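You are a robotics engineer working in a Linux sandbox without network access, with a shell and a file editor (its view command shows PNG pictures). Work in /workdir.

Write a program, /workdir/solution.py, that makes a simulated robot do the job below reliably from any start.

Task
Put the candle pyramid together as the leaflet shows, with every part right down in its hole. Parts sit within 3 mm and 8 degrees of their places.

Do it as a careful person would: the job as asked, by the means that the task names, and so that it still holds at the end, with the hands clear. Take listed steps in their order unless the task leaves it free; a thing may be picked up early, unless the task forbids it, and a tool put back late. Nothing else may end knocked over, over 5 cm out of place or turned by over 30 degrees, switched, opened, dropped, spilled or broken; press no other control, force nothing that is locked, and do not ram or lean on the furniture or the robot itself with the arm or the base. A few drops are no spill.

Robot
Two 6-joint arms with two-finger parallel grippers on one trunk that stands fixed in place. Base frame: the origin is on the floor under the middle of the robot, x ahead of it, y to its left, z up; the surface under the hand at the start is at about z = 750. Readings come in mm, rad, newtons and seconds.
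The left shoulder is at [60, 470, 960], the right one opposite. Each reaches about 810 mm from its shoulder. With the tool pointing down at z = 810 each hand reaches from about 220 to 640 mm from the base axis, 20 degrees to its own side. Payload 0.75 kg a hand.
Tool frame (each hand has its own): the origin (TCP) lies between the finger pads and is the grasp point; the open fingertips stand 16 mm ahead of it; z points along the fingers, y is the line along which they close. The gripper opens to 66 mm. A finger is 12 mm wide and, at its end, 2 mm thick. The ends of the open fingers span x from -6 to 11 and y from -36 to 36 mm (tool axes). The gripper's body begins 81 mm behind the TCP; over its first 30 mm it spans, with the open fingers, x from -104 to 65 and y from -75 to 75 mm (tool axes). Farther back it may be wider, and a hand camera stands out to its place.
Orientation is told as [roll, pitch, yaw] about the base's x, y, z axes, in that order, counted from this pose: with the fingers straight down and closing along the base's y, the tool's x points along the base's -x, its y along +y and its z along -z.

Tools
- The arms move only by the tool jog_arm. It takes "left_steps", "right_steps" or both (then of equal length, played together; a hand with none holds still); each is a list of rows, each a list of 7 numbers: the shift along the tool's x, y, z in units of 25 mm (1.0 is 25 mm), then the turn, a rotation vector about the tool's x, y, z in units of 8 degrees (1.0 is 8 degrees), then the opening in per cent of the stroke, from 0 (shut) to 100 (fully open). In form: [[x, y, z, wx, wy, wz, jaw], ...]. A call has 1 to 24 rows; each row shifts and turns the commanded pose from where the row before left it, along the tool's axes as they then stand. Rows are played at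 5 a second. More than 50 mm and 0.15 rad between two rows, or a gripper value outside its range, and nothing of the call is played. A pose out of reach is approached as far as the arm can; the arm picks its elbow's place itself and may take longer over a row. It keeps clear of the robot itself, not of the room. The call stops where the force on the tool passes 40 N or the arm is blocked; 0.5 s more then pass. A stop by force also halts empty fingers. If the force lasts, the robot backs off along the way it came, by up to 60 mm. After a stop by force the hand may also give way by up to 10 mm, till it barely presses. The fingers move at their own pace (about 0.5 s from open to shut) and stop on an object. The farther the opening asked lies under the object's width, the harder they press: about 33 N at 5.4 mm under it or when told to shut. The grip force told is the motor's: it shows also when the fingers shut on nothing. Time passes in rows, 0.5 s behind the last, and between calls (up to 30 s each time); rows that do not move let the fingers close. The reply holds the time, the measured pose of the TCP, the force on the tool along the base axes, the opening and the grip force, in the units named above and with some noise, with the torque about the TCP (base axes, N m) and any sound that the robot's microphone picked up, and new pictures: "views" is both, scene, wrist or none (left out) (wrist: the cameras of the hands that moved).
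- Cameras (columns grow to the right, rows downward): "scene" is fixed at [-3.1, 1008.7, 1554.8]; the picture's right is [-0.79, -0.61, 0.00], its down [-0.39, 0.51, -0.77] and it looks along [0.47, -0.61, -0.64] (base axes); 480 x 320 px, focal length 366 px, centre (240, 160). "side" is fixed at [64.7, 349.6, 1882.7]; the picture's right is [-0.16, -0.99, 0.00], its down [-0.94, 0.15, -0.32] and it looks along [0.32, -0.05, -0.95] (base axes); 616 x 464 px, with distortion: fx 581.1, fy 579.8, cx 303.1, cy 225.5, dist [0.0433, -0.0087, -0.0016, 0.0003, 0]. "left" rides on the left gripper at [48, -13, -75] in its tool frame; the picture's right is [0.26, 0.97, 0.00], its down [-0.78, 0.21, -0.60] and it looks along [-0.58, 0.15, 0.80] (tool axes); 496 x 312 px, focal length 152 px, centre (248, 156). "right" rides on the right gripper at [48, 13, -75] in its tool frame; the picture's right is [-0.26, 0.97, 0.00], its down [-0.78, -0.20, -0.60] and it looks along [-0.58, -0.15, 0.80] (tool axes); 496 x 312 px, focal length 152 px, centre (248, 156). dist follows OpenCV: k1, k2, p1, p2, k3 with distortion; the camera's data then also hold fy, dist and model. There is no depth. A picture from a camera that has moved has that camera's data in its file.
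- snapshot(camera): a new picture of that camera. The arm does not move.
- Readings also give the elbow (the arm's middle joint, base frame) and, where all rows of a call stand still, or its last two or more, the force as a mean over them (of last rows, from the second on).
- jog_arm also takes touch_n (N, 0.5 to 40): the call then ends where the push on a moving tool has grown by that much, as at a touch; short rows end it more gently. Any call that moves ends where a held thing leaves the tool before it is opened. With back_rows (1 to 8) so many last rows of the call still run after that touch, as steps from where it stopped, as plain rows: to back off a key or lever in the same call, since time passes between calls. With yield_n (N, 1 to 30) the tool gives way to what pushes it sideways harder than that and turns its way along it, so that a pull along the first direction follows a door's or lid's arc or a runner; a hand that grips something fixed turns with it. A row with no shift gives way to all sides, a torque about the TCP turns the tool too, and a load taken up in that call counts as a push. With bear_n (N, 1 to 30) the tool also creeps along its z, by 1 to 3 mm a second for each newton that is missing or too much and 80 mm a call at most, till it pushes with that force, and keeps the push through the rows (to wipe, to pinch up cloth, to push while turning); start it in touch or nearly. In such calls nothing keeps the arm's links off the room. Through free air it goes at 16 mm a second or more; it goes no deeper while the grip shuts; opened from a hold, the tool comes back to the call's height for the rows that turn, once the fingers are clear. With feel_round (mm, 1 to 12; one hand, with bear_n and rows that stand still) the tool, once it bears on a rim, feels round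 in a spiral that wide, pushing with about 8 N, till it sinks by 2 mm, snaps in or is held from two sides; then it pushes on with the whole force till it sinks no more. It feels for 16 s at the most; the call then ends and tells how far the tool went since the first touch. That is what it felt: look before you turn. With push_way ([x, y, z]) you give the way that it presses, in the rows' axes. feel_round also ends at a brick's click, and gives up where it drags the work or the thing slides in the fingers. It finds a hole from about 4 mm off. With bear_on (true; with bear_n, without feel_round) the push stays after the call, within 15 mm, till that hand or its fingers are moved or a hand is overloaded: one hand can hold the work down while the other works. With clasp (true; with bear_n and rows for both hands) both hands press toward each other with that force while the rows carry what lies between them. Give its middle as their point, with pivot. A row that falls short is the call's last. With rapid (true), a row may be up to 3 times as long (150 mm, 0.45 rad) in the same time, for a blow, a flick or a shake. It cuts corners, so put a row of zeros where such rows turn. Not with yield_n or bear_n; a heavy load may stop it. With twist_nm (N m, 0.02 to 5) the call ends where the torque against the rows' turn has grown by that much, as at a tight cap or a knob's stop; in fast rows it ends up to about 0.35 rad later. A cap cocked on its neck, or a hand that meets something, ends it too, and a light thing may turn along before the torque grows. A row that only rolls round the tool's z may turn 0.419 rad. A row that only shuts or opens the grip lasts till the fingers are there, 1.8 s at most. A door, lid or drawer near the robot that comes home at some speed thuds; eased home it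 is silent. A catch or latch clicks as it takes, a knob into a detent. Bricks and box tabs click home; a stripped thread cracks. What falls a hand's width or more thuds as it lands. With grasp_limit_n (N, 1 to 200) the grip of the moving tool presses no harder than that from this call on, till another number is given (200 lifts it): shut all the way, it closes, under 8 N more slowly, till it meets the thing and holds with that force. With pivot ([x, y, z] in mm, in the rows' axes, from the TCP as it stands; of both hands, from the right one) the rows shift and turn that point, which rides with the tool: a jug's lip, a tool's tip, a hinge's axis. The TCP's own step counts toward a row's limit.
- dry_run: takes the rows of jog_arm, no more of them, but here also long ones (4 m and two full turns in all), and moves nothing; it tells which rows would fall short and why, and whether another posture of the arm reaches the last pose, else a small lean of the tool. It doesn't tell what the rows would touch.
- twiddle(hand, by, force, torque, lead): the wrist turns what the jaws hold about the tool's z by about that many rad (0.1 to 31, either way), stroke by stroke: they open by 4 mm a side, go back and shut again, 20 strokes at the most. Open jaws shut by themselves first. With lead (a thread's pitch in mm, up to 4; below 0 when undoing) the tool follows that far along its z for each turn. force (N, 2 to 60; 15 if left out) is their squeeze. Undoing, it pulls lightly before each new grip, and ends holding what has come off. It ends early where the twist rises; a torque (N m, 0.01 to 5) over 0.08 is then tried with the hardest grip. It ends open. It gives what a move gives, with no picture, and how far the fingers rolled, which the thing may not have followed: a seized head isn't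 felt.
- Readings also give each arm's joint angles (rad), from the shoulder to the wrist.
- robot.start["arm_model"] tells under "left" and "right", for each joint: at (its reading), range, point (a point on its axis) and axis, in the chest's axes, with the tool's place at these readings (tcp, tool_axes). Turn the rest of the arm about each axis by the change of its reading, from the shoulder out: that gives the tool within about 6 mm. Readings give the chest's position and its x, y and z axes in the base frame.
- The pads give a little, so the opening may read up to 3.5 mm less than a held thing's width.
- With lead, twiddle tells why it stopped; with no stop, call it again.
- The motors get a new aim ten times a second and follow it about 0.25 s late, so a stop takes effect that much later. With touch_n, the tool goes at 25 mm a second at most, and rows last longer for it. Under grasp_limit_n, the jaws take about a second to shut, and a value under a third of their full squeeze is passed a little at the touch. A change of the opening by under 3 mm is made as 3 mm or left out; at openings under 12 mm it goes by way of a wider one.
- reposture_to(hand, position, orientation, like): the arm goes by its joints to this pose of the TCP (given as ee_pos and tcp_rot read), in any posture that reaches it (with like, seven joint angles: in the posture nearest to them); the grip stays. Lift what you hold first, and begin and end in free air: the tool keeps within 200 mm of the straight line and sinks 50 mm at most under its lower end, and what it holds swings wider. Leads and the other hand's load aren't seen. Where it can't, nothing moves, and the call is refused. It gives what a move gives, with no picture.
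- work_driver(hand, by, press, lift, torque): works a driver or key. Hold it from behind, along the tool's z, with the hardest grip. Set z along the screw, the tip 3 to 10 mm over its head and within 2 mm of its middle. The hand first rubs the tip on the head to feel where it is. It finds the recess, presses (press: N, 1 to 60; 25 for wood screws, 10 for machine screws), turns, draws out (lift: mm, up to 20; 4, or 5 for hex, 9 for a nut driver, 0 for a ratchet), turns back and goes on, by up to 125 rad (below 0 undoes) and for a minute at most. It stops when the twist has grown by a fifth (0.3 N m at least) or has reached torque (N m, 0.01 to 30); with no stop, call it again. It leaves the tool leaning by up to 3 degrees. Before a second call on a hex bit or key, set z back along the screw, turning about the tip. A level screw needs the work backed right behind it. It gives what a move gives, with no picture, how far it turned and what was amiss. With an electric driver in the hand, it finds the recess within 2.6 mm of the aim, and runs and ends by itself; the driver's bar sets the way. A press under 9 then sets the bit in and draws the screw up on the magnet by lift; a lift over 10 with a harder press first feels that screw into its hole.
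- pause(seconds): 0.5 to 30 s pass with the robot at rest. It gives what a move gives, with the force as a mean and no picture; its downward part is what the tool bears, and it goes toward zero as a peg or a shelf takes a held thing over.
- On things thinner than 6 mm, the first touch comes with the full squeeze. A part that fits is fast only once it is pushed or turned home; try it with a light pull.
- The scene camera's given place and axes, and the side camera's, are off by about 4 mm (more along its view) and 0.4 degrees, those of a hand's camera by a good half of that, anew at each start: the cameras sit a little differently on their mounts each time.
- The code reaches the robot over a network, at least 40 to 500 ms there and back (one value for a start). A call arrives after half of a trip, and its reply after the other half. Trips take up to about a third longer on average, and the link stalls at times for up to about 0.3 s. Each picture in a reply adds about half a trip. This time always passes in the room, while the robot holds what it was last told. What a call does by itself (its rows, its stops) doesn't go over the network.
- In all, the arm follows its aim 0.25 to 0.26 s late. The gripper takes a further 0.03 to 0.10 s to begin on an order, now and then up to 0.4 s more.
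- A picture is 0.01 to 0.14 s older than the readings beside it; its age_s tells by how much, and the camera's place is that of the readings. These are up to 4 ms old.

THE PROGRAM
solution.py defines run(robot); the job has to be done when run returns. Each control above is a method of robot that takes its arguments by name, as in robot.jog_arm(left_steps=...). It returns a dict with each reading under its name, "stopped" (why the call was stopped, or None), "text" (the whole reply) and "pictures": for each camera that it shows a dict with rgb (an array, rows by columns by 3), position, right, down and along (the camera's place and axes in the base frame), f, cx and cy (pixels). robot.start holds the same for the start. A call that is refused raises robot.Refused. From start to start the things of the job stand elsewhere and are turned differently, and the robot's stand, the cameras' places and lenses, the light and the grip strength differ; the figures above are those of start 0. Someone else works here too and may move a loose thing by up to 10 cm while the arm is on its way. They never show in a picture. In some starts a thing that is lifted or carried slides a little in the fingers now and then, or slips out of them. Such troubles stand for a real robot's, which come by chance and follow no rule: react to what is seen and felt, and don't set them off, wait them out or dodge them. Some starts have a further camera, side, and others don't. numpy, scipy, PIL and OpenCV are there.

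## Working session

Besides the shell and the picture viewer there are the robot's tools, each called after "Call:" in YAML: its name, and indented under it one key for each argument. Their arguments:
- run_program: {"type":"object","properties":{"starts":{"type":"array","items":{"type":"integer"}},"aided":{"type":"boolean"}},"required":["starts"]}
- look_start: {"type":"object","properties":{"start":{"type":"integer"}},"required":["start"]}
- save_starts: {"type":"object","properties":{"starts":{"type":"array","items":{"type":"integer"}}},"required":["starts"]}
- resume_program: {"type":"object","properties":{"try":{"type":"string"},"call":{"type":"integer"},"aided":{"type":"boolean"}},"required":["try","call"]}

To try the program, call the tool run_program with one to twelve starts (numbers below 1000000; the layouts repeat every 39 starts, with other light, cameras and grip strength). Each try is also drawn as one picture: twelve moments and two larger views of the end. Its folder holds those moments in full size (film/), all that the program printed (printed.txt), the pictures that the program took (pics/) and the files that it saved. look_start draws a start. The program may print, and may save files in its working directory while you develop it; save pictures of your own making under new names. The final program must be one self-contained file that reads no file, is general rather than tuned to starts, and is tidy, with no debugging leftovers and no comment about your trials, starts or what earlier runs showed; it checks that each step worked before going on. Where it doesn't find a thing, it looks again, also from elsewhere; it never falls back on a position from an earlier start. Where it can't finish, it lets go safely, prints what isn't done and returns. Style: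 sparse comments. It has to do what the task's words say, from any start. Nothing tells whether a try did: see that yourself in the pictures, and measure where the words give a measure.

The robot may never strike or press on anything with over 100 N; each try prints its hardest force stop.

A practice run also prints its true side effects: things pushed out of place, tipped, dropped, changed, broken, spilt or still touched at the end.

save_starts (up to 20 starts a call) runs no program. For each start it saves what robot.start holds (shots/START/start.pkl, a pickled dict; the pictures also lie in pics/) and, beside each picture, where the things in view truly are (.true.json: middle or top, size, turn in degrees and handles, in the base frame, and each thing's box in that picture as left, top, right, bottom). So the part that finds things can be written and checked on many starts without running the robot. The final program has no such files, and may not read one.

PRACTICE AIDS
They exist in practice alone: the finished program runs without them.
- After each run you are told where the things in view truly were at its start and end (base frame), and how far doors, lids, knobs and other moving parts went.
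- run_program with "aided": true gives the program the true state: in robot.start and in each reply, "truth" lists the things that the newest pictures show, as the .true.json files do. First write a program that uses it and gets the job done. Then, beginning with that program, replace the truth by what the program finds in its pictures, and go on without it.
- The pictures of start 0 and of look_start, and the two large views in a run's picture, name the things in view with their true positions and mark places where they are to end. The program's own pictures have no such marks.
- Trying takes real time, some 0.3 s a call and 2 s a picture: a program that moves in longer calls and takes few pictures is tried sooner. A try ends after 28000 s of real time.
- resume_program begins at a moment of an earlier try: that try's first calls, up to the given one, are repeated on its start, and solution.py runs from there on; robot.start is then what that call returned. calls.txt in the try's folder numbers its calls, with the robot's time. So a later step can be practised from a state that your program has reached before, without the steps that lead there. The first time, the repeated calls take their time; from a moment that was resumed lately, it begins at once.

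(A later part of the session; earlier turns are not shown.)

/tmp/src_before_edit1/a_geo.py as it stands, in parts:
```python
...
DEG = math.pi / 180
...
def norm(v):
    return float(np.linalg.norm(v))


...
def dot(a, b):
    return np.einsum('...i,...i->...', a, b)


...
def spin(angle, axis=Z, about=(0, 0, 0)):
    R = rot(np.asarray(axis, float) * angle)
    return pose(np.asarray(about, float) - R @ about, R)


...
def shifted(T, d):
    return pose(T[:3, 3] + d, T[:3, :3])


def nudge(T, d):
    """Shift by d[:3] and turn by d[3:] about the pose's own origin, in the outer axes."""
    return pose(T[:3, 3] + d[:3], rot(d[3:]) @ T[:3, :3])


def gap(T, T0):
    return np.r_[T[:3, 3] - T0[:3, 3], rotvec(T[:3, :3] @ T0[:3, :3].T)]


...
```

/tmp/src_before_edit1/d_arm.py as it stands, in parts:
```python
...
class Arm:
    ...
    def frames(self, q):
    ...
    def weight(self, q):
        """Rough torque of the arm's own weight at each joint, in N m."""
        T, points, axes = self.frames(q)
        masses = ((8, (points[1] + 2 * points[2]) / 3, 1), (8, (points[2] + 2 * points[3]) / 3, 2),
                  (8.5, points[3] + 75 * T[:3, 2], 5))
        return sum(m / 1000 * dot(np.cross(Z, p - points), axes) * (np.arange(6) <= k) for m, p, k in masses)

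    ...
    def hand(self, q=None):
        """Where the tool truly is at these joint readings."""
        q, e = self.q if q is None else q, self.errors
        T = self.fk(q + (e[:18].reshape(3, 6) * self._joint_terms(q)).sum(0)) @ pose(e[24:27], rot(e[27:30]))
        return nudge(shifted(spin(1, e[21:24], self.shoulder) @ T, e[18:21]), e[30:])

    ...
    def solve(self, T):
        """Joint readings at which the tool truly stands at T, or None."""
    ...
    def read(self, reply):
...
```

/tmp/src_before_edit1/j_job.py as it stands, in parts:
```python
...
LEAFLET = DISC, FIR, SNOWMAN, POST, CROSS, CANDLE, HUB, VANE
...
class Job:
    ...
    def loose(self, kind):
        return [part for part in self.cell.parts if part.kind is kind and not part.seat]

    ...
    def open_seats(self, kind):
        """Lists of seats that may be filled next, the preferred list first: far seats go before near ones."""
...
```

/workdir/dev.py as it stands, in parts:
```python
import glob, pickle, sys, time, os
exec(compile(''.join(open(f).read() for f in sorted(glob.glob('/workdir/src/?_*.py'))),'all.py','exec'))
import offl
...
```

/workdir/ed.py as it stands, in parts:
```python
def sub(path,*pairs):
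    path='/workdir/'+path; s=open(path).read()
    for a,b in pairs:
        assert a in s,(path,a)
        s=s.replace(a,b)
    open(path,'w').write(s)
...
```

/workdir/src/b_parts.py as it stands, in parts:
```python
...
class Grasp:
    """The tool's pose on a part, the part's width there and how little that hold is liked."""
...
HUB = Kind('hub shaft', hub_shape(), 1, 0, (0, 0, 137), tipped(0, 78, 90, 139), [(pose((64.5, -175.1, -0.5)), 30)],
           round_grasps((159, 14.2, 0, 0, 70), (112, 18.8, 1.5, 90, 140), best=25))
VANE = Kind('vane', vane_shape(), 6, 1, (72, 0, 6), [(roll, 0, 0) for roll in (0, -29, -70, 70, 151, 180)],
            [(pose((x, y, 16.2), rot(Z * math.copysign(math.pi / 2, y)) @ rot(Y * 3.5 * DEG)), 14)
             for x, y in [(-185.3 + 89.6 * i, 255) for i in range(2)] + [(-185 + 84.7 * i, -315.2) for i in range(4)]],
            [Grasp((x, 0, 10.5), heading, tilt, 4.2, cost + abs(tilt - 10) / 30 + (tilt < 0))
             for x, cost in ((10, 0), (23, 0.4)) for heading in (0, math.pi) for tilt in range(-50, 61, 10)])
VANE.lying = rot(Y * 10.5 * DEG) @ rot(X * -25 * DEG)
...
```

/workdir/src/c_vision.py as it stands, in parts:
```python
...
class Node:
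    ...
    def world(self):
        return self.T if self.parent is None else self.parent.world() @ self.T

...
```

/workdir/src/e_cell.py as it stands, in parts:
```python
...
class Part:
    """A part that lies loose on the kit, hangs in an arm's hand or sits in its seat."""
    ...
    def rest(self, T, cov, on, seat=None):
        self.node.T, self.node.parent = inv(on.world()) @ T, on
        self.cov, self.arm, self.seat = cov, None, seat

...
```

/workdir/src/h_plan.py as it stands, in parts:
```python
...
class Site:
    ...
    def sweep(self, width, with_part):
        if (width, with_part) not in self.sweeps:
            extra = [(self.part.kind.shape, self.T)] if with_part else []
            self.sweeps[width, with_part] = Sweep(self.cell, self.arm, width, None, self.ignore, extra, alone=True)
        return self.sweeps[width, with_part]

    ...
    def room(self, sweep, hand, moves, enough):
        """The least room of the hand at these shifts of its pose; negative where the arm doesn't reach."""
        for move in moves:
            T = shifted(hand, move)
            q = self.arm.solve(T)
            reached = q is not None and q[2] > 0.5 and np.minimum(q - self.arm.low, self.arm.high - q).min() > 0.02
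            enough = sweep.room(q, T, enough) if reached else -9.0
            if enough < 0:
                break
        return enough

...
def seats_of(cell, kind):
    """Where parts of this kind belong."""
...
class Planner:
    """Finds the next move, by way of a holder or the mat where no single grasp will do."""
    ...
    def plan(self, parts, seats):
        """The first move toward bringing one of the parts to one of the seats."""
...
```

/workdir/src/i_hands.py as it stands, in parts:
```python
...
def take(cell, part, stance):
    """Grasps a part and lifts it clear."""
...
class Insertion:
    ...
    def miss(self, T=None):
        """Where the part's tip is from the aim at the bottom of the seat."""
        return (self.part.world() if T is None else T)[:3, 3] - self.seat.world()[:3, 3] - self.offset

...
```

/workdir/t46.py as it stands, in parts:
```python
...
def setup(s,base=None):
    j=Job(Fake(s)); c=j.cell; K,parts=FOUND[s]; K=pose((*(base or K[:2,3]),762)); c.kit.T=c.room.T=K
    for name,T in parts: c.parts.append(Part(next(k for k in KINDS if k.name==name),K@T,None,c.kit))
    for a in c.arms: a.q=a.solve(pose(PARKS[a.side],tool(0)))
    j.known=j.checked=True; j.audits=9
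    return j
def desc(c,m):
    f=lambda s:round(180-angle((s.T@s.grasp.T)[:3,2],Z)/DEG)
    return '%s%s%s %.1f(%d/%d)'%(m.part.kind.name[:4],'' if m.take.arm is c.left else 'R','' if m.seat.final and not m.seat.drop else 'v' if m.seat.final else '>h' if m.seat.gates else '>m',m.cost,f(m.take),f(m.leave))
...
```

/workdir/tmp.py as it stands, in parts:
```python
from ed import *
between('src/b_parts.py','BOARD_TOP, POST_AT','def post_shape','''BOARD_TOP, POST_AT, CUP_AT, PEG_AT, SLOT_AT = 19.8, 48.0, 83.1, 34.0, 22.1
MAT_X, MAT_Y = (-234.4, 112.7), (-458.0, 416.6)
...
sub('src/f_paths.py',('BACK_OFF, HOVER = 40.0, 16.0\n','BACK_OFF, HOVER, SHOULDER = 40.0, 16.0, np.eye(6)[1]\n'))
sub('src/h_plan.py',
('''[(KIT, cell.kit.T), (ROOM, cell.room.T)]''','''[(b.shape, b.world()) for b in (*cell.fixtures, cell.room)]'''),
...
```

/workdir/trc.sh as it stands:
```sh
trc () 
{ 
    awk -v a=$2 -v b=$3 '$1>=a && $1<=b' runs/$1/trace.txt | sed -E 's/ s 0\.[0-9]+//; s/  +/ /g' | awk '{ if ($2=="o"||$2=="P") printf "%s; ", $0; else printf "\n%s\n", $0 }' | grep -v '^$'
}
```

View /workdir/v/m.png

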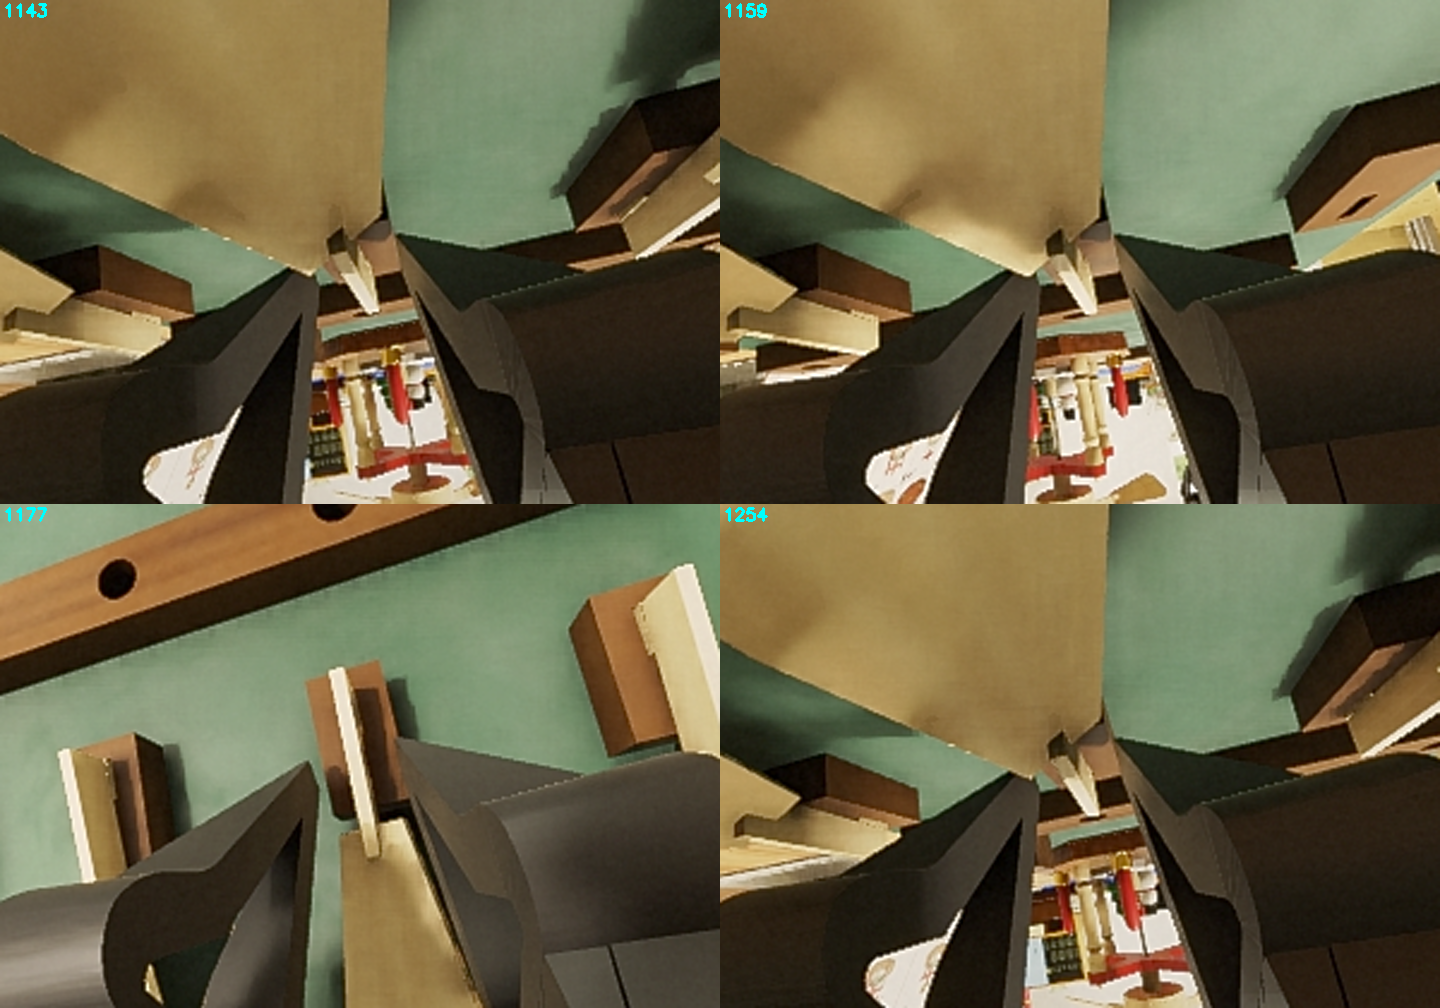

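```bash
cd /workdir && python - <<'E'
from ed import *
sub('src/b_parts.py',
('''[Grasp((x, 0, 10.5), heading, tilt, 4.2, cost + abs(tilt - 10) / 30 + (tilt < 0))
             for x, cost''','''[Grasp((min(x, 23 - min(tilt * math.cos(heading), 0) ** 2 / 380), 0, 10.5), heading, tilt, 4.2,
                   cost + abs(tilt - 10) / 30 + (tilt < 0))
             for x, cost'''))
E
sed -n 1,110p src/f_paths.py; sed -n 1,110p src/d_arm.py
```

```text
# ---------------------------------------------------------------- keeping clear

def finger_cloud():
    fine, coarse = FINGERS[1].surface(3.5)[0], FINGERS[1].surface(8.0)[0]
    return np.vstack([fine[fine[:, 2] > -5], coarse[coarse[:, 2] <= -5]])


BACK_OFF, HOVER, SHOULDER = 40.0, 16.0, np.eye(6)[1]
PARKS = {'left': (300, 620, 1060), 'right': (300, -520, 1060)}
FINGER_CLOUD, PALM_CLOUD = finger_cloud(), PALM.surface(14.0)[0]


def finger_points(width):
    one = FINGER_CLOUD + (0, width / 2, 0)
    return np.vstack([one, one * (1, -1, 1)])


class Sweep:
    """How far a hand, with what it holds, keeps from everything else."""

    def __init__(self, cell, arm, width, held=None, ignore=(), extra=(), alone=False):
        self.arm = arm
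        self.points = np.vstack([finger_points(width), PALM_CLOUD])
        self.margins = np.interp(self.points[:, 2], (-90, -50, 0, 18), (7, 3.5, 1.5, 0.5))
        if held is not None:
            self.points = np.vstack([self.points, held])
            self.margins = np.r_[self.margins, np.zeros(len(held))]
        self.floor = cell.kit.T[2, 3] - 12
        bodies = [(b.shape, b.world()) for b in (*cell.fixtures, cell.room, cell.stand)] + list(extra)
        bodies += [(p.kind.shape, p.world()) for p in cell.parts if p not in ignore and p.arm is not arm
                   and not (alone and p.arm)]
        if not alone:
            other = cell.other(arm)
            bodies += hand_bodies(other, other.q, other.width)
        self.bodies = [(shape, inv(T), apply(T, shape.middle)) for shape, T in bodies]

    def room(self, q, T=None, enough=10.0):
        P = apply(self.arm.hand(q) if T is None else T, self.points)
        elbow, wrist = self.arm.frames(q)[1][2:4]
        P, margins = np.vstack([P, np.linspace(elbow, wrist, 8)]), np.r_[self.margins, np.full(8, 50)]
        least = min(enough, (P[:, 2] - self.floor - margins).min())
        for shape, back, middle in self.bodies:
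            if least < -4:
                break
            near = dot(P - middle, P - middle) < (shape.radius + margins + least) ** 2
            if near.any():
                reach = margins[near].max() + least + 1
                least = min(least, (shape.distance(apply(back, P[near]), reach) - margins[near]).min())
        return least

    def passes(self, a, b, need, slack):
        """Whether the straight way in joint space keeps `need` mm clear; less is asked near the given tight postures."""
        lever, s = np.array([700, 700, 600, 330, 330, 110.0]), 0.0
        length = norm((b - a) * lever) + 1e-6
        while s < 1:
            q = a + (b - a) * s
            wanted = min([need] + [room - 1 + 0.08 * norm((q - at) * lever) for at, room in slack])
            room = self.room(q, enough=45.0)
            if room < wanted:
                return False
            s += max(room - wanted / 2, 8) / length
        return True


def hand_bodies(arm, q, width):
    T = arm.hand(q)
    return [(PALM, T), *((s, T @ pose((0, side * width / 2, 0))) for side, s in FINGERS.items()),
            *((LINK, link) for link in arm.links(q))]


def sweep_now(cell, arm):
    part = cell.held(arm)
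    width, held = (arm.width, apply(part.node.T, part.kind.points)) if part else (max(arm.width, arm.opening * 0.66), None)
    sweep = Sweep(cell, arm, width, held, extra=cell.hazards)
    return sweep if sweep.room(arm.q) > 0 else Sweep(cell, arm, width, held)


def route(sweep, start, goal):
    """Joint postures from start to goal that keep clear, by way of lifted ones where need be."""
    arm = sweep.arm
    slack = [(q, sweep.room(q, enough=30.0)) for q in (start, goal)]

    def lifted(q, height, way=0, jitter=0.0):
        T, up = arm.hand(q), None
        if way < 3:
            up = arm.solve(shifted(T, (Z + unit((arm.shoulder - T[:3, 3]) * (1, 1, 0)) * 0.3 * way) * height))
        if up is None or np.abs(up - q).max() > 1.2:
            up = q - SHOULDER * height / 450
        return np.clip(up + RNG.normal(size=6) * (1, 1, 1, 1, 1, 0) * jitter, arm.low, arm.high)

    def ways():
        yield []
        for way, height in itertools.product((0, 3, 1), (40, 80, 130, 190)):
            yield [lifted(start, height, way), lifted(goal, height, way)]
        for n in range(45):
            heights, kinds = RNG.uniform((20, 70, 70, 20), (60, 260, 260, 60)), RNG.integers(0, 5, 2).repeat(2)
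            yield [lifted(q, h, way, (h > 60) * n / 150) for q, h, way in zip((start, start, goal, goal), heights, kinds)]

    for need in 22, 12, 6, 2:
        for way in ways():
            way = [start, *way, goal]
            if all(sweep.passes(a, b, need, slack) for a, b in zip(way, way[1:])):
                return way
    raise Trouble('no clear way for the %s arm' % arm.side)


def travel(cell, arm, goal, short=False):
    """Goes to a posture; with `short`, only as far as there is ample room."""


# ---------------------------------------------------------------- the arms

def finger_shape(side):
    def inner(z):
        return 0.75 + 0.087 * (15 - z)

    mirror, s = np.diag([1.0, side, 1, 1]), Shape(1.5)
    blade = [(x, inner(18) + t, 18) for x in (-2.2, 7.8) for t in (0, 1.4)]
    blade += [(x, y, z) for x, z in ((-26.2, -53.9), (19.5, -39.4)) for y in (inner(z), 26.8)]
    knuckle = [(17.4 + 10 * math.cos(a), -48.8 + 10 * math.sin(a)) for a in np.radians([-70, -25, 15, 50, 85])]
    s.hull(BLACK, apply(mirror, blade))
    s.hull(BLACK, apply(mirror, [(x, y, z) for x, z in knuckle + [(0, -50)] for y in (inner(z), 27)]), edges=False)
    s.box(BLACK, (-17, 19), (inner(-57), 27), (-90, -52), mirror, edges=False).done()
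    s.edges = s.edges[(s.edges[:, 2] > -30) | ((s.edges[:, 2] > -48) & (s.edges[:, 0] < 0))]
    return s


FINGERS = {side: finger_shape(side) for side in (1, -1)}
PALM = Shape().box(OTHER, (-50, 50), (-75, 75), (-150, -81), edges=False).box(
    OTHER, (-104, 66), (-32, 32), (-150, -81), edges=False).box(
    OTHER, (32, 68), (-32, 32), (-90, -58), edges=False).lathe(OTHER, [(42, -235), (42, -150)]).done()
LINK = Shape().lathe(OTHER, [(50, -30), (50, 310)]).done()
# How far each joint rests from its aim after it has turned down, and up; and how far that may differ.
LAG = np.radians([[0.3, 1.6, 0.9, 0.12, 0.14, 0.24], [-0.28, 0.27, 0.12, -0.12, -0.11, -0.2]])
LAG_RANGE = np.radians([0.15, 0.6, 0.35, 0.08, 0.12, 0.12])
WRIST_SAG = np.radians([0, 0, 0, 0.78, 0.6, 0])
# Spread of the errors learnt from pictures: zero, give and gain of each joint, stand, tool, rest at this posture.
ERRORS = np.r_[np.array([1, 1, 1.2, 2.5, 2, 2.5, 0.01, 0.1, 0.2, 0.5, 0.7, 0.01, 0.4, 0.5, 0.3, 0.3, 0.5, 0.2]) * DEG,
               5, 4, 4, np.full(3, 0.4 * DEG), 1, 1, 2.5, np.full(3, 0.3 * DEG), 1, 1, 1, np.full(3, 0.22 * DEG)]


class Arm:
    def __init__(self, robot, side):
        self.robot, self.side = robot, side
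        model = robot.start['arm_model'][side]
        points, axes, at, ranges = (np.delete(model[k], 2, 0) for k in ('point', 'axis', 'at', 'range'))
        self.signs = np.where([1, 0, 0, 1, 0, 1], np.sign(axes[0, 2]), 1.0)
        self.shoulder = points[1] + robot.start['chest position']
        upper = points[2] - points[1]
        self.upper, self.fore, self.palm = norm(upper), norm(points[4] - points[2]), norm(model['tcp'] - points[4])
        self.crook = math.atan2((rot(-Z * at[0] * self.signs[0]) @ upper)[0], upper[2]) - at[1]
        self.low, self.high = ranges[:, 0] + 0.08, ranges[:, 1] - 0.08
        self.low[4] = 0.2
        self.lag = LAG.copy()
        self.errors, self.doubt = np.zeros(len(ERRORS)), np.diag(ERRORS ** 2)
        self.q, self.opening, self.node, self.body = None, 100.0, None, None
        self.read(robot.start)
        self.aim, self.in_step = self.q.copy(), False
        self.mount = inv(self.fk(self.q)) @ camera_pose(robot.start['pictures'][side])

    def frames(self, q):
        waist = rot(Z * q[0])
        fore = waist @ rot(Y * (q[1] + q[2]))
        rolled = fore @ rot(Z * q[3])
        R = rolled @ rot(Y * q[4]) @ rot(Z * q[5])
        elbow = self.shoulder + waist @ (math.sin(q[1] + self.crook), 0, math.cos(q[1] + self.crook)) * self.upper
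        wrist = elbow + fore[:, 2] * self.fore
        return (pose(wrist + R[:, 2] * self.palm, R), np.array([self.shoulder] * 2 + [elbow] + [wrist] * 3),
                np.array([Z, waist[:, 1], waist[:, 1], fore[:, 2], rolled[:, 1], R[:, 2]]))

    def fk(self, q):
        return self.frames(q)[0]

    def jacobian(self, q, point=(0, 0, 0)):
        T, points, axes = self.frames(q)
        return np.vstack([np.cross(axes, apply(T, point) - points).T, axes.T])

    def ik(self, T):
        w = T[:3, 3] - T[:3, 2] * self.palm - self.shoulder
        d, a, b = norm(w), self.upper, self.fore
        if not 100 < d < a + b - 0.5:
            return None
        down, q0 = math.atan2(math.hypot(w[0], w[1]), w[2]), math.atan2(w[1], w[0])
        q1 = down - math.acos((a * a + d * d - b * b) / (2 * a * d)) - self.crook
        pitch = down + math.acos((b * b + d * d - a * a) / (2 * b * d))
        R = (rot(Z * q0) @ rot(Y * pitch)).T @ T[:3, :3]
        return np.array([q0, q1, pitch - q1, math.atan2(R[1, 2], R[0, 2]), math.acos(np.clip(R[2, 2], -1, 1)),
                         math.atan2(R[2, 1], -R[2, 0])])

    def weight(self, q):
        """Rough torque of the arm's own weight at each joint, in N m."""
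        T, points, axes = self.frames(q)
        masses = ((8, (points[1] + 2 * points[2]) / 3, 1), (8, (points[2] + 2 * points[3]) / 3, 2),
                  (8.5, points[3] + 75 * T[:3, 2], 5))
        return sum(m / 1000 * dot(np.cross(Z, p - points), axes) * (np.arange(6) <= k) for m, p, k in masses)

    def lags(self, q):
        weight = self.weight(q)
        load = np.r_[1, np.clip(weight[1:3] / (6.5, 4.2), (0.3, 0.6), 2), 1, 1, 1]
        return self.lag * load + WRIST_SAG * weight

    def _joint_terms(self, q):
        return np.array([np.ones(6), self.weight(q), q - (0, 0.3, 1.3, 0, 1, 0)])

    def hand(self, q=None):
        """Where the tool truly is at these joint readings."""
        q, e = self.q if q is None else q, self.errors
        T = self.fk(q + (e[:18].reshape(3, 6) * self._joint_terms(q)).sum(0)) @ pose(e[24:27], rot(e[27:30]))
        return nudge(shifted(spin(1, e[21:24], self.shoulder) @ T, e[18:21]), e[30:])

    def error_rates(self):
        T, J = self.fk(self.q), self.jacobian(self.q)
        stand = np.eye(6)
        stand[:3, 3:] = np.cross(np.eye(3), T[:3, 3] - self.shoulder).T
        return np.hstack([*(J * t for t in self._joint_terms(self.q)), stand, np.kron(np.eye(2), T[:3, :3]), np.eye(6)])

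    def belief(self):
        H = self.error_rates()
```

```bash
cd /workdir && cat > t55.py <<'E'
exec(open('t46.py').read().split("if __name__")[0])
def late(base,left,turn=0,s=12,hub=0.3):
    j=setup(s,base); c=j.cell; j.stowed=True
    c.kit.T=c.kit.T@spin(turn*DEG)
    c.parts=[]
    for k in LEAFLET:
        for i in range(k.count):
            if k is VANE and i in left:
                c.parts.append(Part(k,c.kit.T@k.holders[i][0],None,c.kit)); continue
            seats=[x for x in seats_of(c,k) if all(norm(x.world()[:3,3]-p.world()[:3,3])>14 for p in c.parts if p.seat)]
            seat=seats[[0,2,0,1,0,0][6-len(seats)]] if k is VANE else seats[0]
            p=Part(k,seat.world(),None,c.kit); p.rest(seat.world()@spin(hub*(k is HUB)),None,seat.on,seat); c.parts.append(p)
    return j
if __name__=='__main__':
    import cProfile,pstats
    j=late((500,247),[5],3); c=j.cell
    pr=cProfile.Profile(); pr.enable(); t=time.time()
    m=Planner(c).plan(j.loose(VANE),j.open_seats(VANE)[0]); print(m and desc(c,m),time.time()-t)
    c.kit.T=shifted(c.kit.T,(-30,36,0))
    m=Planner(c).plan(j.loose(VANE),j.open_seats(VANE)[0]); print(m and desc(c,m),time.time()-t)
    pr.disable(); pstats.Stats(pr).sort_stats('cumtime').print_stats(22)
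E
OMP_NUM_THREADS=1 python t55.py | cut -c1-150; sed -n '/^class Shape/,/^def /p' src/a_geo.py | sed -n '/def done/,/def surface/p'
```

```text
None 0.23078632354736328
vaneR>h 11.3(44/44) 6.955975532531738
         5992040 function calls (5984362 primitive calls) in 6.955 seconds

   Ordered by: cumulative time
   List reduced from 184 to 22 due to restriction <22>

   ncalls  tottime  percall  cumtime  percall filename:lineno(function)
        2    0.000    0.000    6.950    3.475 all.py:1747(plan)
      100    0.001    0.000    6.930    0.069 all.py:1725(direct)
      200    0.005    0.000    6.750    0.034 all.py:1628(transfer)
        2    0.000    0.000    6.588    3.294 all.py:1734(relayed)
      166    0.001    0.000    6.482    0.039 all.py:1587(stance)
       82    0.005    0.000    6.480    0.079 all.py:1610(check)
      558    0.011    0.000    6.446    0.012 all.py:1599(room)
     2150    0.872    0.000    3.368    0.002 all.py:1203(room)
     2154    0.019    0.000    3.051    0.001 all.py:815(solve)
     8616    0.061    0.000    2.422    0.000 all.py:788(hand)
    12628    0.844    0.000    1.747    0.000 all.py:259(distance)
     8616    0.024    0.000    1.670    0.000 all.py:785(_joint_terms)
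     8616    0.063    0.000    1.624    0.000 all.py:773(weight)
    10498    0.024    0.000    1.140    0.000 {built-in method builtins.sum}
    34464    0.127    0.000    1.116    0.000 all.py:778(<genexpr>)
    19382    0.313    0.000    0.950    0.000 all.py:744(frames)
   159358    0.076    0.000    0.788    0.000 all.py:29(rot)
   120870    0.150    0.000    0.768    0.000 all.py:25(dot)
   159362    0.688    0.000    0.688    0.000 {Rodrigues}


    def done(self):
        self.cones = np.array(self.cones, float).reshape(-1, 10)
        self.edges = np.vstack(self.edges) if self.edges else np.zeros((0, 14))
        c = self.cones
        balls = [np.c_[c[:, :3] + c[:, 3:6] * c[:, 8:9] / 2, np.hypot(c[:, 6:8].max(1), c[:, 8] / 2)]]
        for _, points, _ in self.hulls:
            middle = (points.min(0) + points.max(0)) / 2
            balls.append([[*middle, np.linalg.norm(points - middle, axis=1).max()]])
        self.balls = np.vstack(balls)
        self.colours = np.r_[c[:, 9], [h[2] for h in self.hulls]].astype(int)
        low, high = (self.balls[:, :3] - self.balls[:, 3:]).min(0), (self.balls[:, :3] + self.balls[:, 3:]).max(0)
        self.middle = (low + high) / 2
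        self.radius = (np.linalg.norm(self.balls[:, :3] - self.middle, axis=1) + self.balls[:, 3]).max()
        counts = np.maximum(1, np.round(c[:, 8] / self.step)).astype(int)
        self.flanks = np.array([(k, (i + 0.5) / n, side, c[k, 8] / n) for k, n in enumerate(counts)
                                for i in range(n) for side in (-1, 1)]).reshape(-1, 4)
        return self

    def surface(self, spacing):
```

```bash
cd /workdir && sed -n 110,160p src/d_arm.py; sed -n 1,100p src/a_geo.py; sed -n '/def distance/,/^    def /p' src/a_geo.py; sed -n 110,193p src/f_paths.py
```

```text
        H = self.error_rates()
        return self.hand(), H @ self.doubt @ H.T + spread(0.12, 0.03)

    def learn(self, T, cov):
        """Takes in the tool's pose and its covariance after a fit that began from belief()."""
        mean, before = self.belief()
        gain = self.doubt @ self.error_rates().T @ np.linalg.inv(before)
        self.errors = self.errors + gain @ gap(T, mean)
        self.doubt = self.doubt - gain @ (before - cov) @ gain.T
        self.errors[30:] += gap(T, self.hand())

    def lose_bearings(self):
        self.doubt[18:24, 18:24] += spread(3, (0.05, 0.05, 0.6))

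    def solve(self, T):
        """Joint readings at which the tool truly stands at T, or None."""
        aim = T
        for _ in range(4):
            q = self.ik(aim)
            if q is None:
                return None
            aim = nudge(aim, gap(T, self.hand(q)))
        return q if (q > self.low).all() and (q < self.high).all() else None

    def read(self, reply):
        q = np.delete(reply[self.side + '_joint angles'], 2) * self.signs
        roll, pitch, yaw = reply[self.side + '_tcp_rot']
        T = pose(reply[self.side + '_ee_pos'], rot(Z * yaw) @ rot(Y * pitch) @ rot(X * roll) @ np.diag([-1.0, 1, -1]))
        weights = np.array([8, 8, 8, 1500, 1500, 1500.0])
        J = self.jacobian(q) * weights[:, None]
        q = q + np.linalg.solve(J.T @ J + 2500 ** 2 * np.eye(6), J.T @ (weights * gap(T, self.fk(q))))
        if self.q is not None:
            keep = np.where(np.arange(len(ERRORS)) < 30, 1, math.exp(-norm(q - self.q) / 0.8))
            self.errors = self.errors * keep
            self.doubt = self.doubt * np.outer(keep, keep) + np.diag((1 - keep ** 2) * ERRORS ** 2)
        self.q, self.width, self.reply = q, reply[self.side + '_gripper_width'], reply

    def links(self, q=None):
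        _, points, _ = self.frames(self.q if q is None else q)
        return [pose(a, swing(Z, b - a)) for a, b in (points[1:3], points[2:4])]


def camera_pose(picture):
    U, _, V = np.linalg.svd(np.c_[picture['right'], picture['down'], picture['along']])
    return pose(picture['position'], U @ V)


def finger_nodes(hand, width):
    return [Node(pose((0, side * width / 2, 0)), hand, shape) for side, shape in FINGERS.items()]
import contextlib
import itertools
import math

import cv2
import numpy as np
from scipy.spatial import ConvexHull

X, Y, Z = np.eye(3)
DEG = math.pi / 180
MAT, TABLE, RACK, BOARD, BRASS, CREAM, WHITE, RED, GREEN, BLACK, STEEL, HOLE, OTHER = range(13)


# ---------------------------------------------------------------- poses

def norm(v):
    return float(np.linalg.norm(v))


def unit(v):
    v = np.asarray(v, float)
    return v / (np.linalg.norm(v, axis=-1, keepdims=True) + 1e-12)


def dot(a, b):
    return np.einsum('...i,...i->...', a, b)


def rot(v):
    return cv2.Rodrigues(np.asarray(v, float))[0]


def rotvec(R):
    v = np.array([R[2, 1] - R[1, 2], R[0, 2] - R[2, 0], R[1, 0] - R[0, 1]]) / 2
    s, c = norm(v), (np.trace(R) - 1) / 2
    if c < -0.99:
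        return cv2.Rodrigues(np.ascontiguousarray(R))[0].ravel()
    return v * (math.atan2(s, c) / s if s > 1e-12 else 1.0)


def pose(p=(0, 0, 0), R=None):
    T = np.eye(4)
    T[:3, 3] = p
    if R is not None:
        T[:3, :3] = R
    return T


def spin(angle, axis=Z, about=(0, 0, 0)):
    R = rot(np.asarray(axis, float) * angle)
    return pose(np.asarray(about, float) - R @ about, R)


def inv(T):
    return pose(-T[:3, :3].T @ T[:3, 3], T[:3, :3].T)


def apply(T, P):
    return np.asarray(P, float) @ T[:3, :3].T + T[:3, 3]


def shifted(T, d):
    return pose(T[:3, 3] + d, T[:3, :3])


def nudge(T, d):
    """Shift by d[:3] and turn by d[3:] about the pose's own origin, in the outer axes."""
    return pose(T[:3, 3] + d[:3], rot(d[3:]) @ T[:3, :3])


def gap(T, T0):
    return np.r_[T[:3, 3] - T0[:3, 3], rotvec(T[:3, :3] @ T0[:3, :3].T)]


def angle(a, b):
    return math.atan2(norm(np.cross(a, b)), float(np.dot(a, b)))


def swing(a, b):
    axis = np.cross(a, b)
    if norm(axis) < 1e-9:
        axis = np.cross(a, X if abs(a[0]) < 0.9 else Y)
    return rot(unit(axis) * angle(a, b))


def wrap(a, period=2 * math.pi):
    return (a + period / 2) % period - period / 2


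# ---------------------------------------------------------------- shapes

def polygon(r, n, turn=0.0):
    return [(r * math.cos(a), r * math.sin(a)) for a in np.arange(n) * 2 * math.pi / n + turn]


class Shape:
    """A union of cone frustums and convex hulls, with the edges that a camera can see on it."""

    def __init__(self, step=2.0):
        self.step = step
    def distance(self, P, within=30.0):
        """Signed distance of points from the shape, cut off at `within`."""
        best = np.full(len(P), within)
        b = self.balls
        i, k = np.nonzero(dot(P, P)[:, None] - 2 * P @ b[:, :3].T + dot(b[:, :3], b[:, :3]) < (b[:, 3] + within) ** 2)
        round_ = k < len(self.cones)
        c = self.cones[k[round_]]
        o = P[i[round_]] - c[:, :3]
        h = dot(o, c[:, 3:6])
        side = np.sqrt(np.maximum(dot(o, o) - h * h, 0)) - c[:, 6] - (c[:, 7] - c[:, 6]) * np.clip(h / c[:, 8], 0, 1)
        end = np.maximum(-h, h - c[:, 8])
        np.minimum.at(best, i[round_], np.where((side > 0) & (end > 0), np.hypot(side, end), np.maximum(side, end)))
        for h in np.unique(k[~round_]):
            planes, m = self.hulls[h - len(self.cones)][0], i[k == h]
            best[m] = np.minimum(best[m], (P[m] @ planes[:, :3].T + planes[:, 3]).max(1))
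        return best


def cast(bodies, eye, rays):
    """Nearest hit among (shape, pose) pairs: distance, colour and the body's index."""
    depth, colour, which = np.full(len(rays), np.inf), np.full(len(rays), OTHER), np.full(len(rays), -1)
    for n, (shape, T) in enumerate(bodies):
        v = apply(T, shape.middle) - eye
        outside = v @ v - shape.radius ** 2
        near = np.nonzero(rays @ v > math.sqrt(outside))[0] if outside > 0 else np.arange(len(rays))
        if len(near):
            t, c = shape.cast(apply(inv(T), eye), rays[near] @ T[:3, :3])
            m = t < depth[near]
            depth[near[m]], colour[near[m]], which[near[m]] = t[m], c[m], n
    return depth, colour, which
    """Goes to a posture; with `short`, only as far as there is ample room."""
    for _ in range(3):
        cell.resync(arm)
        sweep = sweep_now(cell, arm)
        way, path = route(sweep, arm.q, goal), []
        for a, b in zip(way, way[1:]):
            count = 2 + int(max(norm(arm.fk(a)[:3, 3] - arm.fk(b)[:3, 3]) / 26, np.abs(b - a).max() / 0.085))
            path += [a + (b - a) * (0.5 * s + 1.5 * s * s - s ** 3) for s in np.arange(1, count + 1) / count]
        most = max(sweep.room(q, enough=31.0) for q in path[::3]) if short else 0
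        while short and path and sweep.room(path[-1], enough=30.0) < min(30, most - 1):
            path.pop()
        if not path or cell.follow(arm, path) and np.abs(arm.q - path[-1]).max() < 2.5 * DEG:
            return
    raise Trouble('the %s arm is held up' % arm.side)


def solved(arm, T):
    q = arm.solve(T)
    if q is None:
        raise Trouble('out of the reach of the %s arm' % arm.side)
    return q


def withdraw(cell, arm):
    """Draws a hand up or back out of a tight place."""
    cell.resync(arm)
    for _ in range(8):
        sweep, T = sweep_now(cell, arm), arm.hand()
        if sweep.room(arm.q) > 8:
            return
        goals = [shifted(T, 15 * way) for way in (Z, unit(Z - T[:3, 2]), -T[:3, 2])]
        rooms = [-99 if arm.solve(U) is None else sweep.room(arm.solve(U), U) for U in goals]
        slide(cell, arm, goals[0 if cell.held(arm) and rooms[0] > -99 else int(np.argmax(rooms))], 5.0)


def park(cell, arm):
    q = solved(arm, pose(PARKS[arm.side], tool(0)))
    if np.abs(q - arm.q).max() > 0.1:
        travel(cell, arm, q)


def reach(cell, arm, goal, review):
    """Goes to the pose that goal() gives; on the way, with room still to spare, review() gets a fresh view."""
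    travel(cell, arm, solved(arm, goal()), short=True)
    review(cell.look(arm))
    travel(cell, arm, solved(arm, goal()))


def slide(cell, arm, goal, step=8.0, tolerance=None, point=PAD, loose=np.zeros(3)):
    """Moves a point on the tool in a straight line, and then, if asked, trims till it is within the tolerance."""
    start = arm.hand() @ pose(point)
    d = gap(goal @ pose(point), start)
    length = max(norm(d[:3]), norm(d[3:]) * 200)
    count = 1 + int(length / step)
    path = [solved(arm, nudge(start, d * k / count) @ pose(-point)) for k in range(1, count + 1)]
    if np.abs(np.diff([arm.q, *path], axis=0)).max() > 0.7:
        raise Trouble('no straight way for the %s arm' % arm.side)
    if (length > 3 or not tolerance or not arm.in_step) and not cell.follow(arm, path):
        raise Trouble('the %s arm is held up' % arm.side)
    if tolerance:
        cell.settle(arm, path[-1], tolerance, point, loose)


def back_off(cell, arm, way):
    goals = [shifted(arm.hand(), way * BACK_OFF * share) for share in (1, 0.75, 0.5, 0.3)]
    slide(cell, arm, next((T for T in goals if arm.solve(T) is not None), goals[-1]), 6.0)


def vantage(cell, arm, target, distance, cost, sees=None):
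    """A clear posture from which the hand's camera has the target in the open upper half of its picture."""
    sweep, found = Sweep(cell, arm, arm.width, extra=cell.hazards), []
    heading = math.atan2(*(target - arm.shoulder)[1::-1])
    for turn, slope, far, (u, v) in itertools.product(
            np.radians([0, -15, 15, -30, 30, -50, 50, -75, 75]), np.radians([5, 15, 25, 35, 45, 55, 65, 80]),
            distance * np.array([1, 1.3, 1.7, 2.3]), ((0, -0.3), (0, -0.6))):
        sight = rot(Z * (heading + turn)) @ (math.cos(slope), 0, -math.sin(slope))
        ray = arm.mount[:3, :3] @ unit((u, v, 1))
        R = tool(heading + turn, math.pi / 2 - slope - math.atan2(-ray[0], ray[2]))
        R = swing(R @ ray, sight) @ R
        T = pose(target - far * sight - R @ arm.mount[:3, 3], R)
        if arm.ik(T) is not None:
            found.append((cost(sight, far) + 0.2 * abs(turn) - 0.2 * v, len(found), T))
    for _, _, T in sorted(found):
        q = arm.solve(T)
```

```bash
cd /workdir && python - <<'E'
from ed import *
import re,glob
sub('src/a_geo.py',('''def rot(v):''','''def cross(a, b):
    a, b, ahead, behind = np.asarray(a), np.asarray(b), [1, 2, 0], [2, 0, 1]
    return a[..., ahead] * b[..., behind] - a[..., behind] * b[..., ahead]


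def rot(v):'''))
for f in glob.glob('src/?_*.py'):
    s=open(f).read(); print(f,s.count('np.cross('), len(re.findall(r'\bcross\b(?!\()',s))); open(f,'w').write(s.replace('np.cross(','cross('))
sub('src/d_arm.py',('''            aim = nudge(aim, gap(T, self.hand(q)))
''','''            miss = gap(T, self.hand(q))
            if norm(miss[:3]) < 0.03:
                break
            aim = nudge(aim, miss)
'''),
('''        T, points, axes = self.frames(q)
        masses = ((8, (points[1] + 2 * points[2]) / 3, 1), (8, (points[2] + 2 * points[3]) / 3, 2),
                  (8.5, points[3] + 75 * T[:3, 2], 5))
        return sum(m / 1000 * dot(cross(Z, p - points), axes) * (np.arange(6) <= k) for m, p, k in masses)
''','''        T, points, axes = self.frames(q)
        middles = np.vstack([(points[1:3] + 2 * points[2:4]) / 3, points[3] + 75 * T[:3, 2]])
        return (WEIGHTS * dot(middles[:, None] - points, cross(axes, Z))).sum(0)
'''),
('''WRIST_SAG =''','''WEIGHTS = np.array([[8.0], [8], [8.5]]) / 1000 * (np.arange(6) <= [[1], [2], [5]])
WRIST_SAG ='''))
sub('src/h_plan.py',('''        for move in moves:
            T = shifted(hand, move)
            q = self.arm.solve(T)
            reached = q is not None and q[2] > 0.5 and np.minimum(q - self.arm.low, self.arm.high - q).min() > 0.02
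            enough = sweep.room(q, T, enough) if reached else -9.0
            if enough < 0:
''','''        for move in (moves[-1], *moves[:-1]):
            T = shifted(hand, move)
            q = self.arm.solve(T)
            reached = q is not None and q[2] > 0.5 and np.minimum(q - self.arm.low, self.arm.high - q).min() > 0.02
            enough = sweep.room(q, T, enough) if reached else -9.0
            if enough < 0:
'''))
E
grep -n "\bcross\b[^(]" src/*.py | grep -v "'cross\|cross frame\|cross_" ; cat > t56.py <<'E'
exec(open('t55.py').read().split("if __name__")[0])
j=late((500,247),[5],3); a=j.cell.left; q=a.q+0.3
T,points,axes=a.frames(q)
masses = ((8, (points[1] + 2 * points[2]) / 3, 1), (8, (points[2] + 2 * points[3]) / 3, 2),(8.5, points[3] + 75 * T[:3, 2], 5))
print(sum(m / 1000 * dot(np.cross(Z, p - points), axes) * (np.arange(6) <= k) for m, p, k in masses), a.weight(q))
E
python t56.py; OMP_NUM_THREADS=1 python t55.py | cut -c1-150 | head -24
```

```text
src/h_plan.py 0 0
src/i_hands.py 2 2
src/c_vision.py 1 0
src/d_arm.py 3 0
src/b_parts.py 0 1
src/a_geo.py 5 0
src/e_cell.py 0 0
src/j_job.py 0 0
src/g_find.py 1 0
src/f_paths.py 0 0
None 0.23647427558898926
vaneR>h 11.3(44/44) 4.5568530559539795
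         2573142 function calls (2565464 primitive calls) in 4.556 seconds

   Ordered by: cumulative time
   List reduced from 174 to 22 due to restriction <22>

   ncalls  tottime  percall  cumtime  percall filename:lineno(function)
        2    0.000    0.000    4.551    2.276 all.py:1755(plan)
      100    0.001    0.000    4.530    0.045 all.py:1733(direct)
      200    0.006    0.000    4.344    0.022 all.py:1636(transfer)
        2    0.000    0.000    4.179    2.090 all.py:1742(relayed)
      166    0.001    0.000    4.069    0.025 all.py:1595(stance)
       82    0.006    0.000    4.067    0.050 all.py:1618(check)
      558    0.011    0.000    4.030    0.007 all.py:1607(room)
     2174    0.890    0.000    3.425    0.002 all.py:1211(room)
    12752    0.855    0.000    1.768    0.000 all.py:264(distance)
    98242    0.119    0.000    0.718    0.000 all.py:25(dot)
     2178    0.010    0.000    0.577    0.000 all.py:820(solve)
    98242    0.531    0.000    0.531    0.000 {built-in method numpy._core._multiarray_umath.c_einsum}
   105113    0.480    0.000    0.480    0.000 {method 'reduce' of 'numpy.ufunc' objects}
    25892    0.010    0.000    0.412    0.000 {method 'max' of 'numpy.ndarray' objects}
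  File "/workdir/t56.py", line 1, in <module>
    exec(open('t55.py').read().split("if __name__")[0])
    ~~~~^^^^^^^^^^^^^^^^^^^^^^^^^^^^^^^^^^^^^^^^^^^^^^^
  File "<string>", line 1
    exec(open('t46.py').read().split("
                                     ^
SyntaxError: unterminated string literal (detected at line 1)
```

```bash
cd /workdir && python - <<'E'
s=open('t55.py').read()
open('t55lib.py','w').write("exec(open('t46.py').read().split('if __na'+'me__')[0])\n"+s.split('\n',1)[1].split('if __name__')[0])
s=open('t56.py').read().split('\n',1)[1]; open('t56.py','w').write("exec(open('t55lib.py').read())\n"+s)
E
python t56.py; cat > t57.py <<'E'
exec(open('t55lib.py').read())
xs=range(440,581,35)
for i in map(int,sys.argv[1:]):
    print('holder',i,VANE.holders[i][0][:2,3],list(xs))
    for y in range(400,49,-45):
        row=[]
        for x in xs:
            j=late((x,y),[i]); c=j.cell
            m=Planner(c).plan(j.loose(VANE),j.open_seats(VANE)[0])
            row.append('%s%s%4.1f'%('L' if m.take.arm is c.left else 'R',' ' if m.seat.final else '>',m.cost) if m else '   -  ')
        print('%4d'%y,'  '.join(row),flush=True)
E
(OMP_NUM_THREADS=1 timeout 570 python t57.py 5 3 > o1.txt 2>&1 &) ; OMP_NUM_THREADS=1 timeout 570 python t57.py 2 4 > o2.txt 2>&1; cat o1.txt o2.txt
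```

```text
[ 0.    4.51  2.9  -0.15 -0.49  0.  ] [ 0.    4.51  2.9  -0.15 -0.49  0.  ]
holder 5 [  69.1 -315.2] [440, 475, 510, 545, 580]
 400 L  4.0  L  5.2     -       -       -  
 355 L  5.1     -       -       -       -  
 310 R>10.1  R>11.1     -       -       -  
 265 R> 8.7  R>10.8  R>12.8     -       -  
 220 R> 8.8  R>10.2  R>12.4     -       -  
 175 R> 9.4  R>10.5  R>12.4  R>16.7     -  
 130 R  7.1  R  7.2     -       -       -  
  85 R  7.0  R  7.1  R  7.2  R  8.2     -  
holder 3 [-100.3 -315.2] [440, 475, 510, 545, 580]
 400 L  2.5  L  2.6  L  2.6  L  2.6  L  3.1
 355 L  2.5  L  2.5  L  2.7  L  3.3  L  4.2
 310 L  2.5  L  3.1  L  3.7  L  4.5  L  5.4
 265 L  3.6  L  4.1  L  4.8  L  5.7  L  7.8
 220 L  4.6  L  5.4  L  6.0  R> 9.6  R>10.4
 175 L  5.9  L  8.8  R>10.3  R>12.1     -  
 130 R  7.3  R  7.4     -       -       -  
  85 R  7.2  R  7.3  R  7.4  R  7.5     -  
holder 2 [-185.  -315.2] [440, 475, 510, 545, 580]
 400 L  2.5  L  2.5  L  2.5  L  2.6  L  2.6
 355 L  2.5  L  2.5  L  2.5  L  2.5  L  2.5
 310 L  2.5  L  2.5  L  2.5  L  2.8  L  3.5
 265 L  2.6  L  3.0  L  3.4  L  3.9  L  4.5
 220 L  3.7  L  4.0  L  4.5  L  5.0  L  5.7
 175 L  4.7  L  5.2  L  5.7  L  7.4  L>12.0
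 130 L  7.1  R  7.5  L>11.2     -       -  
  85 R  7.3  R  7.4  R  7.5  R  7.6     -  
holder 4 [ -15.6 -315.2] [440, 475, 510, 545, 580]
 400 L  2.6  L  2.7  L  3.5  L  4.7  L  6.2
 355 L  2.9  L  3.7  L  4.7  L  6.0     -  
 310 L  4.0  L  4.8  L  5.9  R>10.7     -  
 265 L  5.0  L  6.0  R> 9.2  R>11.2  R>12.6
 220 R> 8.3  R> 8.7  R> 9.3  R>10.8  R>13.2
 175 R> 9.4  R> 9.9  R>10.3  R>12.3     -  
 130 R  7.2  R  7.3     -       -       -  
  85 R  7.1  R  7.2  R  7.3  R  7.5     -  
```

```bash
cd /workdir && . ./trc.sh; trc 025_start5 988 1090; trc 025_start5 1124 1460 | cut -c1-2500
```

```text
988 == dragged [474.1,279.2] 1.32
988 == take vane l [-15,-316,16] tilt 3 g [23,10] 40 tool 37 c 4 t 1420 wall 1944 330 base [-0.2,-1]
1010 taken w 3.1 [0.7,0.1,-0.6,1.8,0.7,-0.5]
1010 -- leave final [-5,21,183] tool 40 c 0.6
1018 o [-0.5,1,30] t 1.3; 1026 o [0.6,-0.4,18.9] t 0.6; 1030 o [0.1,0.1,18.9] t 0.6; 1032 P [-0.6,0.4,9.4] t 5.1; 
1033 STUCK [0,-1.8,7.4]
1034 ! TROUBLE the vane is not where it was in observe>track_held
1039 ! let_go
1047 ! forget vane
1085 == survey 19 seated 17
1085 == take vane l [-186,-367,15] tilt 31 g [23,10] 20 tool 30 c 0.4 t 1578 wall 2124 346 base [0,-0.9]
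1124 seated vane [-1.7,-1.3,0.8] t 3.1
1124 == take vane r [69,-316,17] tilt 4 g [10,11] 40 tool 44 c 2 t 1650 wall 2258 405 base [-0.7,-1]
1159 taken w 3.1 [-0.8,-0.2,0.4,0.5,1.2,0.9]
1159 -- leave relay [-185,-315,16] tool 44 c 1.3
1165 o [-1,-0.4,28] t 3.1; 1169 o [-0.2,0,18.4] t 3.9; 1171 P [0.2,0.4,13.3] t 4.6; 1177 o [-0.5,0.2,16.4] t 4.3; 1179 P [0.1,0,13.5] t 4.2; 1186 o [-0.1,0,16.9] t 3.8 off [-0.4,0.9]; 1188 P [-0.3,0.3,13.5] t 3.8 off [-0.4,0.9]; 1194 o [-0.1,0.4,17.4] t 4.1 off [0.4,-0.9]; 1196 P [0,0.1,11.6] t 3.9 off [0.4,-0.9]; 1207 o [-0.7,-0.3,16.7] t 4.7 off [-0.9,-0.4]; 1217 o [-1.9,-0.3,17] t 3.9 off [-0.9,-0.4]; 1226 o [-0.7,0.1,17.5] t 4.1 off [-0.9,-0.4]; 1230 o [0.1,0.2,18] t 4 off [-0.9,-0.4]; 1232 P [-0.5,0.9,14.5] t 3.9 off [-0.9,-0.4]; 1242 o [-1.1,0.1,17.7] t 4.1 off [0.9,0.4]; 1250 o [-0.6,0.3,16.3] t 3.7 off [0.9,0.4]; 1259 o [-1.7,-0.5,15.9] t 3.4 off [0.9,0.4]; 1263 o [0.3,0.2,16.9] t 3.6 off [0.9,0.4]; 1265 P [-0.3,0.7,13.3] t 3.3 off [0.9,0.4]; 1269 o [0,0.2,17.6] t 3.8 off [-0.8,1.8]; 1271 P [-0.3,0.7,13.8] t 3.5 off [-0.8,1.8]; 1282 o [0.3,-0.4,17.2] t 3.6 off [0.8,-1.8]; 1284 P [0.3,0,13.2] t 3.4 off [0.8,-1.8]; 1291 o [0.4,0.1,17.3] t 3.8 off [-1.7,0.6]; 1293 P [-0.3,0,14.1] t 3.4 off [-1.7,0.6]; 1304 o [0.6,-0.7,17.2] t 3.3 off [1.7,-0.6]; 1313 o [0.1,-0.5,16.8] t 3.2 off [1.7,-0.6]; 1315 P [1.4,0.4,13.9] t 2.9 off [1.7,-0.6]; 1325 o [-0.8,-1.1,16.9] t 3.5 off [0.7,1.6]; 1334 o [-0.4,-0.2,17] t 3.6 off [0.7,1.6]; 1336 P [0.2,0.2,13.8] t 3.3 off [0.7,1.6]; 1342 o [0.7,0.5,17] t 3.8 off [-0.7,-1.6]; 1350 o [-0.3,0,17] t 3.6 off [-0.7,-1.6]; 1352 P [-0.9,0.1,13.6] t 3.4 off [-0.7,-1.6]; 
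1353 ! TROUBLE the vane does not go in in run>enter
1357 ! put_away
1357 -- leave relay [-185,-315,16] tool 43 c 3.1
1363 o [0.8,-1,29.2] t 3.4; 1373 o [-0.3,-0.7,16.8] t 3.8; 1376 o [-0.3,0.6,18.6] t 4.4; 1385 o [-0.5,0.3,18.8] t 4.5; 1387 P [-0.3,-1.1,11.4] t 3.8; 
1390 STUCK [0.4,-0.3,1.6]
1391 P [0.5,-0.5,1.9] t 3.5; 
1394 seated vane [0,-0.1,1.4] t 2.3
1394 == take vane l [-185,-315,18] tilt 2 g [23,10] 10 tool 8 c 0.9 t 1985 wall 2700 413 base [-0.7,-1]
1413 taken w 3.1 [-0.7,0,0,0.7,1.1,0.2]
1413 -- leave final [-5,21,183] tool 10 c 0.5
1421 o [0.6,-2,30.4] t 0.1; 1430 o [-0.5,-0.2,20.3] t 0.4; 1432 P [-0.1,-0.6,13.4] t 0.5; 1441 o [0.2,0.3,16.9] t 0.8; 1443 P [-0.5,0.3,10.9] t 0.5; 
1447 STUCK [-0.8,1.2,0.3]
1448 P [-0.5,0.6,1.2] t 1.5; 
1451 doubt vane [-0.3,0,2.9] t 3.6
1456 ! unsure look 0.5
1456 seated vane [-1,1.8,0.8] t 3.8
1456 == drag [45.7,-40.9,0] from [474.1,279.2]
```

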